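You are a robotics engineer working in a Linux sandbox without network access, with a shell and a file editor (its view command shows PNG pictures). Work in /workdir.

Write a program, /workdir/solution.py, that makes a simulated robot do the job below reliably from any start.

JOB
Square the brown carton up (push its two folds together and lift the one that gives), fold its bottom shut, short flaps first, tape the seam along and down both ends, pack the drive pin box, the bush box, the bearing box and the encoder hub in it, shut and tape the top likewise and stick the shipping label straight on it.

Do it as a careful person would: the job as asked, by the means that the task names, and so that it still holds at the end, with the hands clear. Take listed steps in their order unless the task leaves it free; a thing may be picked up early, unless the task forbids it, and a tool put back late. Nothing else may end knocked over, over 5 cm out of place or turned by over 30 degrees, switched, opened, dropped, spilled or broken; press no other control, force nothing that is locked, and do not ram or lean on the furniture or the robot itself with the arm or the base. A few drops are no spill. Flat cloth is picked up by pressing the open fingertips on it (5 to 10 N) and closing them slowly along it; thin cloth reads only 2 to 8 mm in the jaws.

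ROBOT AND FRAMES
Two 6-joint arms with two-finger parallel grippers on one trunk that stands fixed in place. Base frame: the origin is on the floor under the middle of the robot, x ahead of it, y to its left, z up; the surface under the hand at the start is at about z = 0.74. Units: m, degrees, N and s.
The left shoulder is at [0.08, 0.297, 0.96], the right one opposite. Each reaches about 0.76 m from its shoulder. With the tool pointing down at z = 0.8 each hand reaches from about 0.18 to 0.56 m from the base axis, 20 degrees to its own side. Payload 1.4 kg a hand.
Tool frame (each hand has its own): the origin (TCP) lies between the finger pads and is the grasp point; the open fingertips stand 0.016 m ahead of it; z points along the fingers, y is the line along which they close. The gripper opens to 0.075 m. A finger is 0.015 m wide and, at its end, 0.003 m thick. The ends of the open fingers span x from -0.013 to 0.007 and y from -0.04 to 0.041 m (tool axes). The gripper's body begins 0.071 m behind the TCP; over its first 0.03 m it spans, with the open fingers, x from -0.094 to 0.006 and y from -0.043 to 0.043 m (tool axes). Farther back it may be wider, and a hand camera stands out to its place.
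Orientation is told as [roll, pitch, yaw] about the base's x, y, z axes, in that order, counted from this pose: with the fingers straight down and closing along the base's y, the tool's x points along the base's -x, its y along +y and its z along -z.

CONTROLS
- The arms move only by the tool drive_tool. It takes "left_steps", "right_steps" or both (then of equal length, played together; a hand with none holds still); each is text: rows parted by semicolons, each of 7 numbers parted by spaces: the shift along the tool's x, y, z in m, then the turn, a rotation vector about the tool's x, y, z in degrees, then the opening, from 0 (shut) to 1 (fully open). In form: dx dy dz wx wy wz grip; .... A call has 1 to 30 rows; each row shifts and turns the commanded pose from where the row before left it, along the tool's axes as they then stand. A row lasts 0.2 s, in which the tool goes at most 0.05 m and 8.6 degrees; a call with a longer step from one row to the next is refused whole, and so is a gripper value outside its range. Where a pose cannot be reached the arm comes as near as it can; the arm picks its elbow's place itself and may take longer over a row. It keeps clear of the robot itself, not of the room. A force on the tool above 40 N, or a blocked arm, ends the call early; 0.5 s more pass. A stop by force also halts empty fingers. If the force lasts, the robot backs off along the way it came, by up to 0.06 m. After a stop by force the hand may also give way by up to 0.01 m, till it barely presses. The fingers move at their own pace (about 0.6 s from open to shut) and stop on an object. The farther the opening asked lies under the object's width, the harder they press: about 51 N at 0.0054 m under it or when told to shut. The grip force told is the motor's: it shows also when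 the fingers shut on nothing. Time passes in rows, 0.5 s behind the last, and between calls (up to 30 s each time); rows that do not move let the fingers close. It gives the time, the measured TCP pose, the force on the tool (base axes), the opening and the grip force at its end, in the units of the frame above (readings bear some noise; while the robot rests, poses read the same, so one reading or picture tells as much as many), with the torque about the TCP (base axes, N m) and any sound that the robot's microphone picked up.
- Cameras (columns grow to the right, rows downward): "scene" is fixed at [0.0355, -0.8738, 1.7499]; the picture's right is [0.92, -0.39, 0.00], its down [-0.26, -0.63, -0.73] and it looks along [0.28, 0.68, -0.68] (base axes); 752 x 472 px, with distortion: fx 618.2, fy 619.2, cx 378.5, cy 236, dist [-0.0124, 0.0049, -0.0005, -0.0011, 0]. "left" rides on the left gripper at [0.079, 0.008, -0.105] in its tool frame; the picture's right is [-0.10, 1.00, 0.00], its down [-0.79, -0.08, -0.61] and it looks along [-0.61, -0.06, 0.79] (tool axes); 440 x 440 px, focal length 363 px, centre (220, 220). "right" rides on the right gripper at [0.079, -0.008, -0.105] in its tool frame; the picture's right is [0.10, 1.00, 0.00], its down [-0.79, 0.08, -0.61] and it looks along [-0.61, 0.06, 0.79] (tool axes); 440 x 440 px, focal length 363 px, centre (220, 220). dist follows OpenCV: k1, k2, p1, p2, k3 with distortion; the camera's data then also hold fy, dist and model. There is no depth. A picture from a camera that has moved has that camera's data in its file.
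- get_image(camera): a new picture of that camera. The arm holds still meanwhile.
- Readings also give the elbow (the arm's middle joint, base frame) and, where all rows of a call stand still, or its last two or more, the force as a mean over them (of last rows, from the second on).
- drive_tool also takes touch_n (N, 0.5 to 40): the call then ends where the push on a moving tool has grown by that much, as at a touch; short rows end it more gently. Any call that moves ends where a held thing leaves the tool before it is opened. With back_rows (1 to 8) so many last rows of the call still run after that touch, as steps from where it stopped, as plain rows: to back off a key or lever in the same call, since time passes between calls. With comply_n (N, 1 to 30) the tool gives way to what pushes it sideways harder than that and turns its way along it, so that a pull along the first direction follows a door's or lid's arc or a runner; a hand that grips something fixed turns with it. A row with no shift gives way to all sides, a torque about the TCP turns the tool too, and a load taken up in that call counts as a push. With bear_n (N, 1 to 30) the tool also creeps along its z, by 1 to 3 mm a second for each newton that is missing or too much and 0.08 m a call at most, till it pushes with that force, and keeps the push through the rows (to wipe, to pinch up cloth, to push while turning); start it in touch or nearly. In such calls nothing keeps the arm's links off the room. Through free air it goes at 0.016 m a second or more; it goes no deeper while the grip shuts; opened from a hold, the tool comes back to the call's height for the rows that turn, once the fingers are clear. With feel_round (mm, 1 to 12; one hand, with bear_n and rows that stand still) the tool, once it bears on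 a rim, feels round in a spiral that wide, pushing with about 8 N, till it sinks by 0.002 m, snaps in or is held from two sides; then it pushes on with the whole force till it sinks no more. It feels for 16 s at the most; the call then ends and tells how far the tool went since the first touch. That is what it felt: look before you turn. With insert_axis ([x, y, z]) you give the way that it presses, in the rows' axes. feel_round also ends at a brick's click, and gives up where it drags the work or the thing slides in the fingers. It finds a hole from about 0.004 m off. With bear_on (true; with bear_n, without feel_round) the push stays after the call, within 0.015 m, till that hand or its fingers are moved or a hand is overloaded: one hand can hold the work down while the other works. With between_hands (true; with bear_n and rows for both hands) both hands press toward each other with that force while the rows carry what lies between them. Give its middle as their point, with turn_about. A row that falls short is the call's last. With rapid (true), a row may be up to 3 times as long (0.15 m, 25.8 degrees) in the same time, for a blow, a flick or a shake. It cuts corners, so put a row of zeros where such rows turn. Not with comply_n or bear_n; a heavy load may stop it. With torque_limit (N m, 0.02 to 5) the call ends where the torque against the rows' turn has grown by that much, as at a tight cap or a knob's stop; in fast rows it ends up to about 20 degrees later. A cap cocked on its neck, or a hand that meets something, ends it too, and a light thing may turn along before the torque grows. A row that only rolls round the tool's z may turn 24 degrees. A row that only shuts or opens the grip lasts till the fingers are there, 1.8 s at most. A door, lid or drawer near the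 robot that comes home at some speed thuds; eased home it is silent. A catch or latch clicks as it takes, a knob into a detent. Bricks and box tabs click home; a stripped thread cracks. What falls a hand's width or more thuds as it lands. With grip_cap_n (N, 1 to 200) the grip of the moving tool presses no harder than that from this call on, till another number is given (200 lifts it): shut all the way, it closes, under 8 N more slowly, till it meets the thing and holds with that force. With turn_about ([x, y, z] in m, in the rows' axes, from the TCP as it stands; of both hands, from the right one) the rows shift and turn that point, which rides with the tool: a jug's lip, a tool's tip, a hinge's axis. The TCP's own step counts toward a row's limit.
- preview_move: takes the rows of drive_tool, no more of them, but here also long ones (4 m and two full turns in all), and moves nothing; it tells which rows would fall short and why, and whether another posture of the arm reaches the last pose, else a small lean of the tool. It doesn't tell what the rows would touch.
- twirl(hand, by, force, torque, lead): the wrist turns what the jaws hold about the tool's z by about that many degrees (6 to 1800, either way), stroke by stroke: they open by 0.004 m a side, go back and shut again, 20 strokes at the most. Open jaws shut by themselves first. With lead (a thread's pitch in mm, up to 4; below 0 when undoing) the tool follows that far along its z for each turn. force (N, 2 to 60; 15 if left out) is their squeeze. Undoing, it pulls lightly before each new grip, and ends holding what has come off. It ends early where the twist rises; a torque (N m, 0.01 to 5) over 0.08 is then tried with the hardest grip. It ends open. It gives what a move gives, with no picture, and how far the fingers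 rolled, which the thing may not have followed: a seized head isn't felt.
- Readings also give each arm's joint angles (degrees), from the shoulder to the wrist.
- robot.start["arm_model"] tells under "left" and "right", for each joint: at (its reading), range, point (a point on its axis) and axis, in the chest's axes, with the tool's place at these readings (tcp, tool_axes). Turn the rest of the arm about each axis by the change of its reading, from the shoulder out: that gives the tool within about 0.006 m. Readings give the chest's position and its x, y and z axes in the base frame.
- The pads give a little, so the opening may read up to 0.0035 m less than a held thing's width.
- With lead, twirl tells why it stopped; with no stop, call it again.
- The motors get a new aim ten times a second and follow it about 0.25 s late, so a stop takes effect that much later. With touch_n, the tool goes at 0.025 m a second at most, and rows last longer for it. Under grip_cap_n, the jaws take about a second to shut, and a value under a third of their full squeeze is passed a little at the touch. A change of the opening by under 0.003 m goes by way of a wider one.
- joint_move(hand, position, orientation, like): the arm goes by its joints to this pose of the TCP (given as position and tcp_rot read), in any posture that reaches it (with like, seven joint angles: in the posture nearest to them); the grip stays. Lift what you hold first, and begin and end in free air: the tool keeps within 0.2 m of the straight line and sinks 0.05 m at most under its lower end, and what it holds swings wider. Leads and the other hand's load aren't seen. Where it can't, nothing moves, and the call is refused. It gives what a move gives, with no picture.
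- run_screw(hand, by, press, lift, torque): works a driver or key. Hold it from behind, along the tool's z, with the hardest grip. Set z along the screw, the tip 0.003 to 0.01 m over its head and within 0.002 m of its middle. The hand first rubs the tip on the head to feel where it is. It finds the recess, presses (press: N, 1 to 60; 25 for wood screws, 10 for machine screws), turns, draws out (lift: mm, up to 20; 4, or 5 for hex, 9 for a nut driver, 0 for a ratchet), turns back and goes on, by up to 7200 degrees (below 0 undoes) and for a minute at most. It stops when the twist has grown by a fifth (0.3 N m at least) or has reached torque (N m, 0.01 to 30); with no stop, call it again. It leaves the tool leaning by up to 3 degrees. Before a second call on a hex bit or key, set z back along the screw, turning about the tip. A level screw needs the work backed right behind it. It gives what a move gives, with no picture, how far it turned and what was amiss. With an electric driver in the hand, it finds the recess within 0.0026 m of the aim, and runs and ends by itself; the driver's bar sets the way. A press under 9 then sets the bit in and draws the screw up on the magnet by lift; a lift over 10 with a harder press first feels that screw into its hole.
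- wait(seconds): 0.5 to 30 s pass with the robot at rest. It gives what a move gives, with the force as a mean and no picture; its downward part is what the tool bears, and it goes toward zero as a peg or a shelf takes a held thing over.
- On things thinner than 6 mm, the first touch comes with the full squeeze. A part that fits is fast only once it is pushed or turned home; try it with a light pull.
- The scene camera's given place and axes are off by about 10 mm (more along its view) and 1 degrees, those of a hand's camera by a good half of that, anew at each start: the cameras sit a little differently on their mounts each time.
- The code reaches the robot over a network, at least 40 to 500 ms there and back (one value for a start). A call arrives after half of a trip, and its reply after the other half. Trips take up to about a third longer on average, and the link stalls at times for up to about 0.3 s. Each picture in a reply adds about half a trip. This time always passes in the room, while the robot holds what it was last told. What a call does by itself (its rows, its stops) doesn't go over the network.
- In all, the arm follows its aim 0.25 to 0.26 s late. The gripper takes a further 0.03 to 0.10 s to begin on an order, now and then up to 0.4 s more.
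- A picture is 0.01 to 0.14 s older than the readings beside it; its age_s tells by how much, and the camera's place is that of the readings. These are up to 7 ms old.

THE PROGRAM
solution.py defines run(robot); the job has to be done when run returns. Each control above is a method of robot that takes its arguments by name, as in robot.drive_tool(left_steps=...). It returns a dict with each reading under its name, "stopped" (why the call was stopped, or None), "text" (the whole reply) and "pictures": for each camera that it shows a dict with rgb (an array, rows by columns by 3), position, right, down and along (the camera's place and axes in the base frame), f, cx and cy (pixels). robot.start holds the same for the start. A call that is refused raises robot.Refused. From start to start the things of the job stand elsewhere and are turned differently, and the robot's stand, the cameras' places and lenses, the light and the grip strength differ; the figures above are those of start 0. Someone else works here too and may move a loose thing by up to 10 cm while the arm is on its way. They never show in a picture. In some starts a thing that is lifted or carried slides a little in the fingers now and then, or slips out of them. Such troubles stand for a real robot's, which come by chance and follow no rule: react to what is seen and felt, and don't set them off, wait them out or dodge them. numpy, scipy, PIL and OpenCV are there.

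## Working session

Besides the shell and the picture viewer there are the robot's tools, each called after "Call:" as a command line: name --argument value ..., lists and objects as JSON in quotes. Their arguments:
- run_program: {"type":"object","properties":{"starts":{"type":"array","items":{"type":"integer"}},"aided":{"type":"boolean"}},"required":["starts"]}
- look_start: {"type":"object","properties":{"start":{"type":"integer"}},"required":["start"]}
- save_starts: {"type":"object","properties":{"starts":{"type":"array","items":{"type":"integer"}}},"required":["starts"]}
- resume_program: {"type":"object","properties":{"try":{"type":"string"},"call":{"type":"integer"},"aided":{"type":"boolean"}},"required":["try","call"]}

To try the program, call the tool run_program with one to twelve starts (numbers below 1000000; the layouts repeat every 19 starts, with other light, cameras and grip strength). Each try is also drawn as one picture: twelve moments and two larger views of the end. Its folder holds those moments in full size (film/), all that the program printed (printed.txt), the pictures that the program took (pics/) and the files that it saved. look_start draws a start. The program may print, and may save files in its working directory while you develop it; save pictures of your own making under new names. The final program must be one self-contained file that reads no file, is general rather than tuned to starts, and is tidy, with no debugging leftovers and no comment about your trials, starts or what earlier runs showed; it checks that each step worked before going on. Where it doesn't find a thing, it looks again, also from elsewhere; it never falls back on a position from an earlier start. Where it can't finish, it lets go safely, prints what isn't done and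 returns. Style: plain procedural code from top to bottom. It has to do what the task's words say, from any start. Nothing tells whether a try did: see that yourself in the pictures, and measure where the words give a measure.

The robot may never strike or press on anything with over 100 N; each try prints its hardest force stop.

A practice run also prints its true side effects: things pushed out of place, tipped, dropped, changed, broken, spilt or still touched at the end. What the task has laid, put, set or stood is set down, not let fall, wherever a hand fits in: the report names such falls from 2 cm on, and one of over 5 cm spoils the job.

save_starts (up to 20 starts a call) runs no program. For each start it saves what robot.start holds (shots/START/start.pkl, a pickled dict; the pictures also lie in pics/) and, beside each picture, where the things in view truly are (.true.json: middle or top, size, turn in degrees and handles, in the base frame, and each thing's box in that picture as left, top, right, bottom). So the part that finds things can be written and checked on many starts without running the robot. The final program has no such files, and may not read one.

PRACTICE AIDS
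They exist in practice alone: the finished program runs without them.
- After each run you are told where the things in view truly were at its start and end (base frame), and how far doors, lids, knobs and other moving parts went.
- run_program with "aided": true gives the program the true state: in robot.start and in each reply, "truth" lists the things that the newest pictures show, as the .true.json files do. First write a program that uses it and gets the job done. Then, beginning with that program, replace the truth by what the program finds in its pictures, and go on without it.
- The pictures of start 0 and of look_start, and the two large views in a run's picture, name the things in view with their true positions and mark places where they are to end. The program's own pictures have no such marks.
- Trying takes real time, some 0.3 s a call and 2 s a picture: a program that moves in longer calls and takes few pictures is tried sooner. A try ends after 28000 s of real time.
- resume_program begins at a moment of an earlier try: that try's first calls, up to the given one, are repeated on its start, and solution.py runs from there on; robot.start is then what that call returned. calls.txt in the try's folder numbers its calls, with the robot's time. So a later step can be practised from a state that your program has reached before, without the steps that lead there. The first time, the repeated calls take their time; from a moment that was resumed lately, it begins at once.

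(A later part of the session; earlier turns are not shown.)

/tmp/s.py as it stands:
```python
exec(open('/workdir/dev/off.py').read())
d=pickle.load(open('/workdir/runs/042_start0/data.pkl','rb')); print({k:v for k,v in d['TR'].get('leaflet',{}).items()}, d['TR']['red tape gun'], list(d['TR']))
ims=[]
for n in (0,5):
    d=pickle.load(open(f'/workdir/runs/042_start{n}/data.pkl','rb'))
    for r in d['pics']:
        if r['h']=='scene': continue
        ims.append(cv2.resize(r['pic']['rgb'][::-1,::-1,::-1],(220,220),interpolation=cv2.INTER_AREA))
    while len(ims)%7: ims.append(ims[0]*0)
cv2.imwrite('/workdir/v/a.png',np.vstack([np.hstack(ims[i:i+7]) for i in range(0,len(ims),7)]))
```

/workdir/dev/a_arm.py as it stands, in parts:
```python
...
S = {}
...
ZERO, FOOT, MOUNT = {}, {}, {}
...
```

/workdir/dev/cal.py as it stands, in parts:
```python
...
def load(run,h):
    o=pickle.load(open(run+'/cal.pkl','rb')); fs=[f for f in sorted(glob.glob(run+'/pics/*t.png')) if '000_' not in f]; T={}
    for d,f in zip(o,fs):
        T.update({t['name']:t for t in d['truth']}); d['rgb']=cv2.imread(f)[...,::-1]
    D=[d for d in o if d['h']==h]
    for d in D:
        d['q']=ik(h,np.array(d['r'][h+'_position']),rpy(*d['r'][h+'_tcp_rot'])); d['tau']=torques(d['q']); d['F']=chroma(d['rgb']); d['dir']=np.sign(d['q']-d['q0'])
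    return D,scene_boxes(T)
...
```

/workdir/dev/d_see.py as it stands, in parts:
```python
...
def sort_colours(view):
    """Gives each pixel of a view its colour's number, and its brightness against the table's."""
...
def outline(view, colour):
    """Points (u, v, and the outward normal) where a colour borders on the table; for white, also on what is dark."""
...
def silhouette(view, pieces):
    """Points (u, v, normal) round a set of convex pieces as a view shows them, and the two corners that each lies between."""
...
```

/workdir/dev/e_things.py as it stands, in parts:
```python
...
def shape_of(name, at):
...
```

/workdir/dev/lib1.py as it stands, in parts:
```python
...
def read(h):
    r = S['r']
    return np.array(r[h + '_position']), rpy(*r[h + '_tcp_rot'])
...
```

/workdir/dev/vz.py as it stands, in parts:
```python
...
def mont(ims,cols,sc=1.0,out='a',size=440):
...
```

```bash
cd /workdir; cut -c1-220 runs/044_start9/log.txt
```

```text
== survey t0 cpu0 call 0
   scene  wall 2 bot 0,0,0,0 top 0,0,0,0
   ck 1 call 64
== make_room t125 cpu15 call 64
PLAN 2s work [ 0.42  -0.175 30.   ] aside [ 0.37 -0.28 12.  ] spot [ 0.365 -0.105  5.   ] park [ 0.38 -0.62 35.  ] flat [ 0.456 -0.185 18.815] clear ['bearing box', 'encoder hub']
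== clear_away drive pin box t125 cpu17 call 64
== clear_away bush box t125 cpu17 call 64
== clear_away encoder hub t125 cpu17 call 64
   see encoder hub [19] ok [ 0.458  0.036 -2.879] moved (0,-2,-0) err (-2,1,0) 49/0
   gap 0.0253
   see encoder hub [21] ok [ 0.379  0.211 -0.864] moved (-1,1,2) err (-4,4,0) 50/0
== clear_away bearing box t151 cpu18 call 84
   see bearing box [22] ok [ 0.331 -0.008  8.596] moved (0,0,0) err (-3,3,1) 85/0
   gap 0.0514
   see bearing box [24] ok [  0.44    0.089 -20.592] moved (0,-1,1) err (-2,3,0) 87/0
== shift_gun [ 0.38 -0.62 35.  ] t176 cpu19 call 105
   see tape gun [25] ok [ 0.549 -0.615 -3.232] moved (0,-0,-0) err (3,3,1) 73/15
   see tape gun [26] ok [ 0.381 -0.619 35.348] moved (1,1,0) err (2,0,0) 68/18
   scene  wall 2 bot 0,0,0,0 top 0,0,0,0
   ck 2 call 123
== square_up t200 cpu22 call 123
   see flat carton [27, 28] NO [ 0.456 -0.185 18.815] moved (0,0,0) err (-2,3,1) 246/54
   see flat carton [27, 28, 29, 30] NO [ 0.456 -0.185 18.815] moved (0,0,0) err (-2,3,1) 419/59
   see flat carton [27, 28, 29, 30, 31, 32] ok [ 0.457 -0.184 18.871] moved (0,1,0) err (-1,4,1) 494/123
   span 0.407
   span 0.407
   span 0.405
square up: the fold did not give
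   see flat carton [33, 34] ok [ 0.362 -0.096  6.408] moved (-95,87,-12) err (-96,92,-12) 162/1
   span 0.406
   span 0.408
   span 0.404
square up: the fold did not give
   see flat carton [35, 36] ok [ 0.358 -0.103  8.883] moved (-4,-7,2) err (-1,2,1) 262/105
   span 0.407
   span 0.408
   span 0.383
   see carton [37, 38] NO [ 0.373 -0.192  5.   ] moved (0,0,0) err (-1,12,0) 110/214 [81, 0, 0, 0, 0, 0, 0, 0, 0] wall 76 bot 0,-0,-0,1 top -0,1,0,-0
   see carton [37, 38, 39, 40] NO [ 0.373 -0.192  5.   ] moved (0,0,0) err (-1,12,0) 179/417 [81, 0, 0, 0, 0, 0, 0, 0, 0] wall 76 bot 0,-0,-0,1 top -0,1,0,-0
   see carton [37, 38, 39, 40, 41, 42] ok [ 0.374 -0.203  5.336] moved (1,-11,0) err (0,1,0) 739/270 [76, -2, 0, 0, 0, 0, 1, 0, -1] wall 76 bot 0,-0,-0,1 top -0,1,0,-0
   scene  wall 76 bot 0,-0,-0,1 top -0,1,0,-0
   ck 3 call 214
== move_carton work 180 t377 cpu30 call 214
   see carton [43, 44] NO [ 0.42  -0.175 30.   ] moved (0,0,0) err (3,1,-2) 55/287 [76, -2, 0, 0, 0, 0, 1, 0, -1] wall 86 bot 0,-0,0,1 top -0,1,0,1
   see carton [43, 44, 45, 46] NO [ 0.42  -0.175 30.   ] moved (0,0,0) err (3,1,-2) 87/671 [76, -2, 0, 0, 0, 0, 1, 0, -1] wall 86 bot 0,-0,0,1 top -0,1,0,1
   see carton [43, 44, 45, 46, 47, 48] NO [ 0.42  -0.175 30.   ] moved (0,0,0) err (3,1,-2) 111/898 [76, -2, 0, 0, 0, 0, 1, 0, -1] wall 86 bot 0,-0,0,1 top -0,1,0,1
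the right hand finds no place to look from
   see carton [49, 50, 51, 52, 53, 54] ok [ 0.416 -0.171 32.272] moved (-4,4,2) err (-1,5,0) 319/53 [86, -1, 0, -1, 0, 1, 0, -2, 1] wall 86 bot 0,-0,0,1 top -0,1,0,1
   scene  wall 86 bot 0,-0,0,1 top -0,1,0,1
   ck 4 call 302
== fold_short_flaps t593 cpu45 call 302
   see carton [64, 65] NO [ 0.416 -0.171 32.272] moved (0,0,0) err (108,-10,12) 4/263 [86, 100, 100, 0, 0, 1, 0, -2, 1] wall 88 bot 105,8,-1,-1 top 0,0,1,1
   see carton [64, 65, 66, 67] NO [ 0.416 -0.171 32.272] moved (0,0,0) err (108,-10,12) 8/650 [86, 100, 100, 0, 0, 1, 0, -2, 1] wall 88 bot 105,8,-1,-1 top 0,0,1,1
   see carton [64, 65, 66, 67, 68, 69] NO [ 0.416 -0.171 32.272] moved (0,0,0) err (108,-10,12) 8/983 [86, 100, 100, 0, 0, 1, 0, -2, 1] wall 88 bot 105,8,-1,-1 top 0,0,1,1
the right hand finds no place to look from
   see carton [70, 71, 72, 73, 74, 75] NO [ 0.416 -0.171 32.272] moved (0,0,0) err (93,-21,16) 0/688 [86, 100, 100, 0, 0, 1, 0, -2, 1] wall 88 bot 99,8,-1,1 top 0,0,-1,1
fold short flaps: the carton is not to be seen
  >> call 404 fold_short:1322 stopped in row 20 (right hand): the force on the tool passed its limit at 48 N (the readings are from after the stop); the commanded pose is now the measured on
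fold short flaps: stopped in row 20 (right hand): the force on the tool passed its limit at 48 N (the readings are from after the stop); the commanded pose is now the measured one
   see carton [85, 86] NO [ 0.416 -0.171 32.272] moved (0,0,0) err (111,-128,8) 7/235 [86, 100, 100, 0, 0, 1, 0, -2, 1] wall 88 bot 105,5,-1,-70 top 0,1,-0,-6
   see carton [85, 86, 87, 88] NO [ 0.416 -0.171 32.272] moved (0,0,0) err (17,-131,-15) 17/584 [86, 100, 100, 0, 0, 1, 0, -2, 1] wall 88 bot 100,5,-1,-40 top 0,1,-1,-0
   see carton [85, 86, 87, 88, 89, 90] NO [ 0.416 -0.171 32.272] moved (0,0,0) err (30,-105,-35) 18/950 [86, 100, 100, 0, 0, 1, 0, -2, 1] wall 88 bot 100,5,-1,-98 top 0,1,1,-3
the right hand finds no place to look from
   see carton [91, 92, 93, 94, 95, 96] NO [ 0.416 -0.171 32.272] moved (0,0,0) err (35,-40,-21) 8/625 [86, 100, 100, 0, 0, 1, 0, -2, 1] wall 88 bot 100,5,-1,-57 top 0,1,1,0
fold short flaps: the carton is not to be seen
Not done: fold the short bottom flaps; shut and tape the bottom; lay the carton on its side; stand it upright; pack the drive pin box; pack the bush box; pack the bearing box; pack the encoder hub; bring the carton back;
END t1033 cpu69
```

```bash
cd /workdir; cat >> dev/off2.py <<'P'
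def view(run,n,k):
    v,st=pickle.load(open(glob.glob('/workdir/runs/%03d_start%d/views/%03d.pkl'%(run,n,k))[0],'rb'))
    S.update(st['S']); ZERO.update(st['ZERO']); FOOT.update(st['FOOT']); MOUNT.update(st['MOUNT'])
    if v['hand'] in S['table']: sort_colours(v)
    return v
PAL=np.array([(60,120,80),(200,150,90),(255,130,0),(255,0,0),(0,0,255),(0,255,0),(220,220,220),(0,0,0),(90,0,90)],np.uint8)
def draw(v,shapes=(),cols=(),k=2,pal=False):
    im=cv2.resize(PAL[v['colour']] if pal else v['rgb'].astype(np.uint8),None,fx=k,fy=k,interpolation=cv2.INTER_CUBIC)
    for c in cols:
        for p in outline(v,c): cv2.circle(im,tuple(((p[:2]+.5)*k-.5).round().astype(int)),2,(255,0,255),-1)
    for s in shapes:
        for c,pieces in s.items():
            for p in silhouette(v,pieces): cv2.circle(im,tuple(((p[:2]+.5)*k-.5).round().astype(int)),1,(255,255,0),-1)
    cv2.putText(im,str(v['n']),(4,30),0,1,(0,255,255),2)
    return im
P
cat > V <<'P'
#!/bin/bash
# V run start name|- cols scale pal(0/1/2) k... : views with the noted shape
cd /workdir; OMP_NUM_THREADS=1 timeout 200 python3 - "$@" <<'Q'
exec(open('/workdir/dev/off2.py').read())
run,n,name,cols,sc,pal=sys.argv[1:7]; ims=[]
for k in sys.argv[7:]:
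    v=view(int(run),int(n),int(k)); sh=[shape_of(name,S['at'][name])] if name!='-' else []
    if pal!='1': ims.append(draw(v,sh))
    if pal!='0': ims.append(draw(v,[],list(sh[0]) if sh else [],pal=True))
mont(ims,int(cols),float(sc))
Q
P
chmod +x V; ./V 44 9 carton 4 0.85 2 37 38 43 44 64 65
```

```text
(no output)
```

View /workdir/v/a.png

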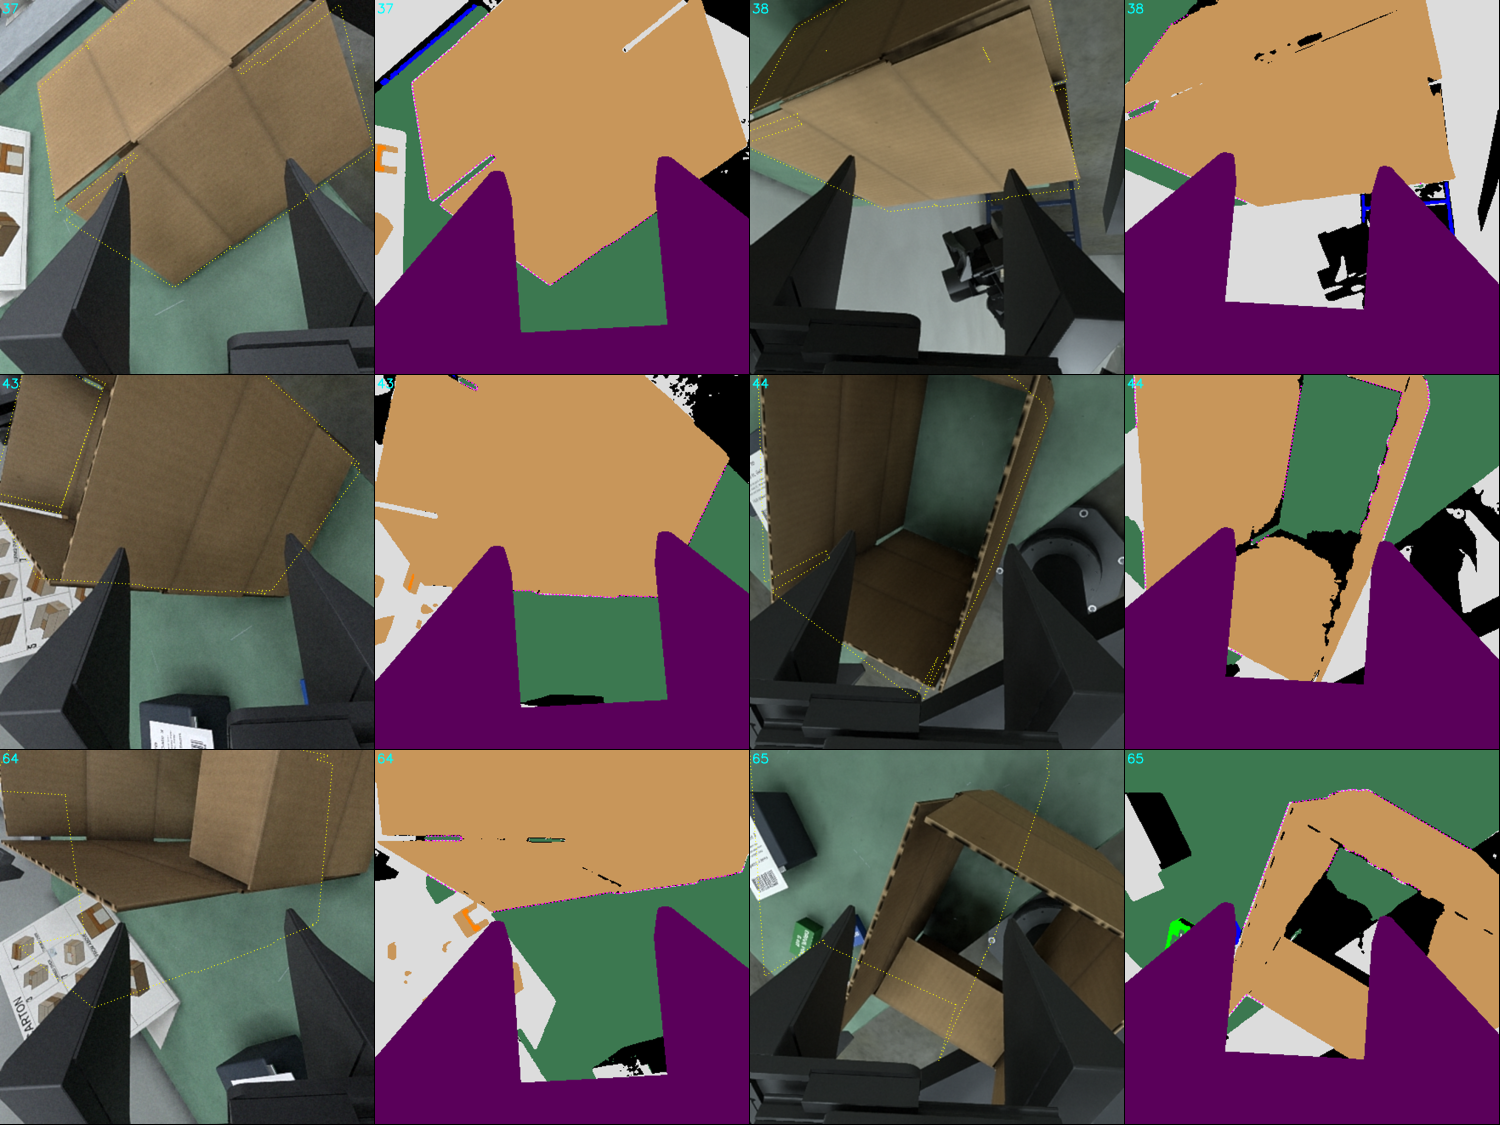

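```bash
cd /workdir; sed -n '303,322p' runs/044_start9/calls.txt | cut -c1-200; ls runs/044_start9/ runs/044_start9/film; sed -n '148,156p' runs/044_start0/calls.txt | cut -c1-150
```

```text
303 597.2 s drive_tool
304 603.9 s drive_tool
305 604.7 s drive_tool
306 609.9 s drive_tool
307 611.6 s drive_tool
308 613.1 s drive_tool
309 614.3 s drive_tool
310 615.8 s drive_tool
311 620.6 s drive_tool
312 622.1 s drive_tool
313 623.1 s drive_tool
314 624.5 s drive_tool
315 626.0 s drive_tool
316 628.1 s drive_tool
317 635.0 s drive_tool
318 637.2 s drive_tool
319 638.3 s wait
320 638.3 s get_image
321 645.2 s drive_tool
322 646.2 s drive_tool
runs/044_start9/:
calls.txt
ck_01.pkl
ck_02.pkl
ck_03.pkl
ck_04.pkl
film
film.png
log.txt
pics
printed.txt
solution.py
views

runs/044_start9/film:
00_0s.png
01_37s.png
02_79s.png
03_124s.png
04_172s.png
05_235s.png
06_373s.png
07_509s.png
08_657s.png
09_770s.png
10_904s.png
11_1033s.png
148 336.5 s wait
149 336.7 s get_image
150 342.4 s drive_tool
151 343.3 s joint_move
152 344.3 s joint_move
153 345.2 s drive_tool
154 346.4 s joint_move
155 347.4 s drive_tool
156 348.3 s joint_move
```

View /workdir/runs/044_start9/film.png

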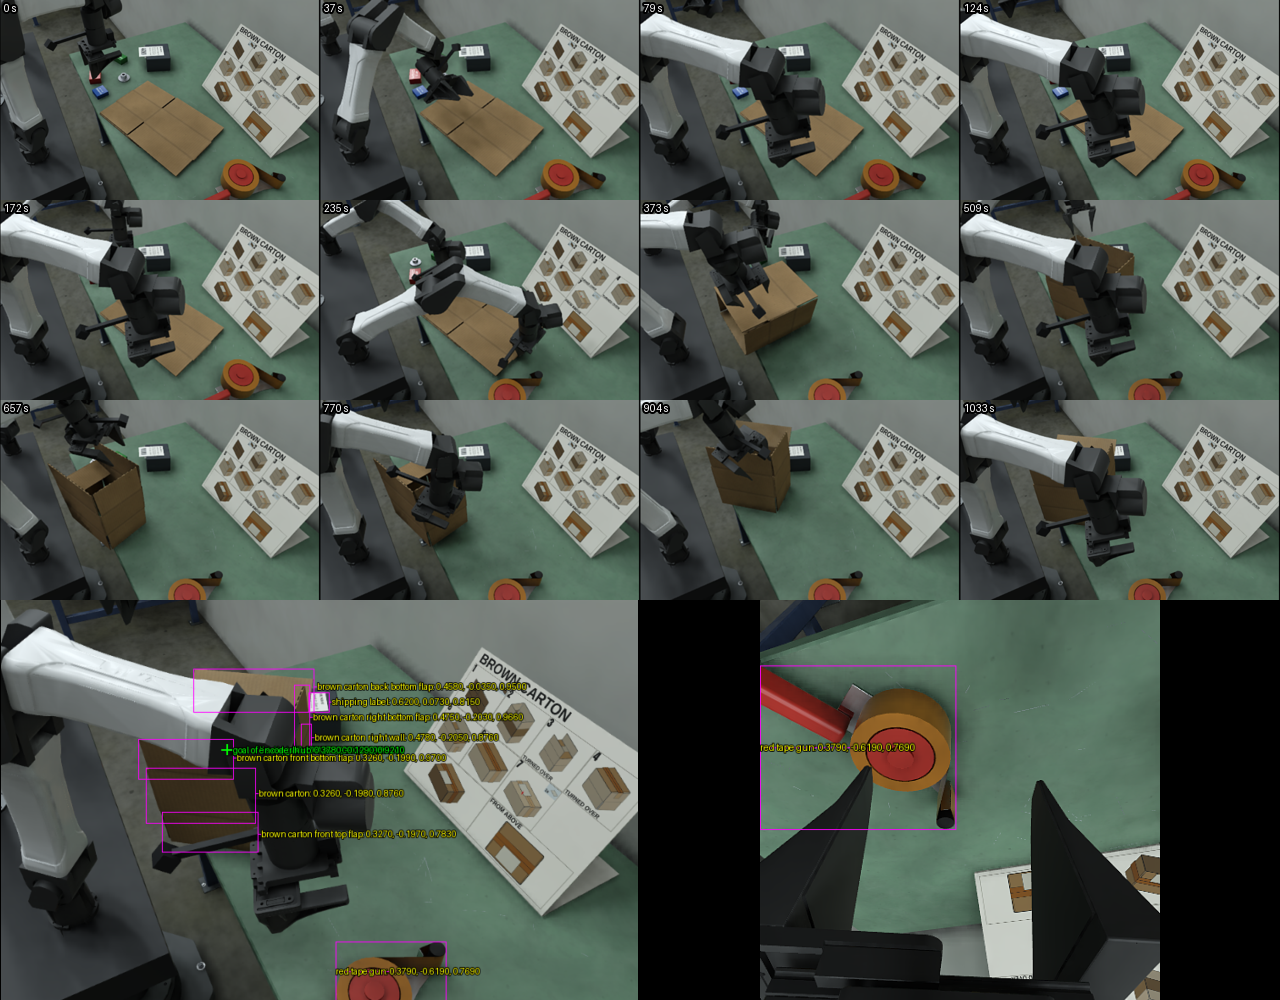

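```bash
cd /workdir; ls; wc -l dev/*.py
```

```text
B
D
DD
L
M
V
dev
dry.py
kin.py
mk.sh
mont.py
pics
rect.py
runs
runs_dry
shots
solution.py
start0
v
   321 dev/a_arm.py
   151 dev/b_room.py
    27 dev/c1.py
    41 dev/c2.py
    39 dev/c3.py
    27 dev/c4.py
    12 dev/c5.py
    11 dev/c6.py
    84 dev/cal.py
    56 dev/cal2.py
     7 dev/cam.py
    63 dev/clear.py
    55 dev/col.py
   276 dev/d_see.py
    90 dev/dbg.py
   112 dev/dbg2.py
    19 dev/e1.py
    18 dev/e2.py
    21 dev/e3.py
    24 dev/e4.py
    32 dev/e5.py
     8 dev/e6.py
    25 dev/e7.py
    34 dev/e8.py
    30 dev/e9.py
   299 dev/e_things.py
    46 dev/f1.py
    19 dev/f10.py
    16 dev/f11.py
    21 dev/f12.py
    49 dev/f13.py
    19 dev/f2.py
    28 dev/f3.py
     7 dev/f4.py
    22 dev/f5.py
    26 dev/f6.py
    18 dev/f7.py
    15 dev/f8.py
    19 dev/f9.py
   133 dev/f_hold.py
    21 dev/g1.py
    15 dev/g2.py
   289 dev/g_carton.py
     9 dev/gun.py
   240 dev/h_job.py
    13 dev/id.py
    27 dev/id2.py
     7 dev/id3.py
    20 dev/id4.py
    40 dev/id5.py
    53 dev/id6.py
    12 dev/id7.py
    49 dev/kin.py
    59 dev/lib0.py
    76 dev/lib1.py
    37 dev/off.py
    41 dev/off2.py
    21 dev/p1.py
    91 dev/p2.py
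   143 dev/p3.py
    83 dev/p3x.py
     9 dev/plot.py
    12 dev/rect.py
    18 dev/s1.py
    26 dev/scan.py
    12 dev/t.py
    23 dev/t1.py
    11 dev/t2.py
     7 dev/t3.py
     6 dev/truth.py
    17 dev/v3.py
    15 dev/view.py
    12 dev/vz.py
    25 dev/x1.py
  3859 total
```

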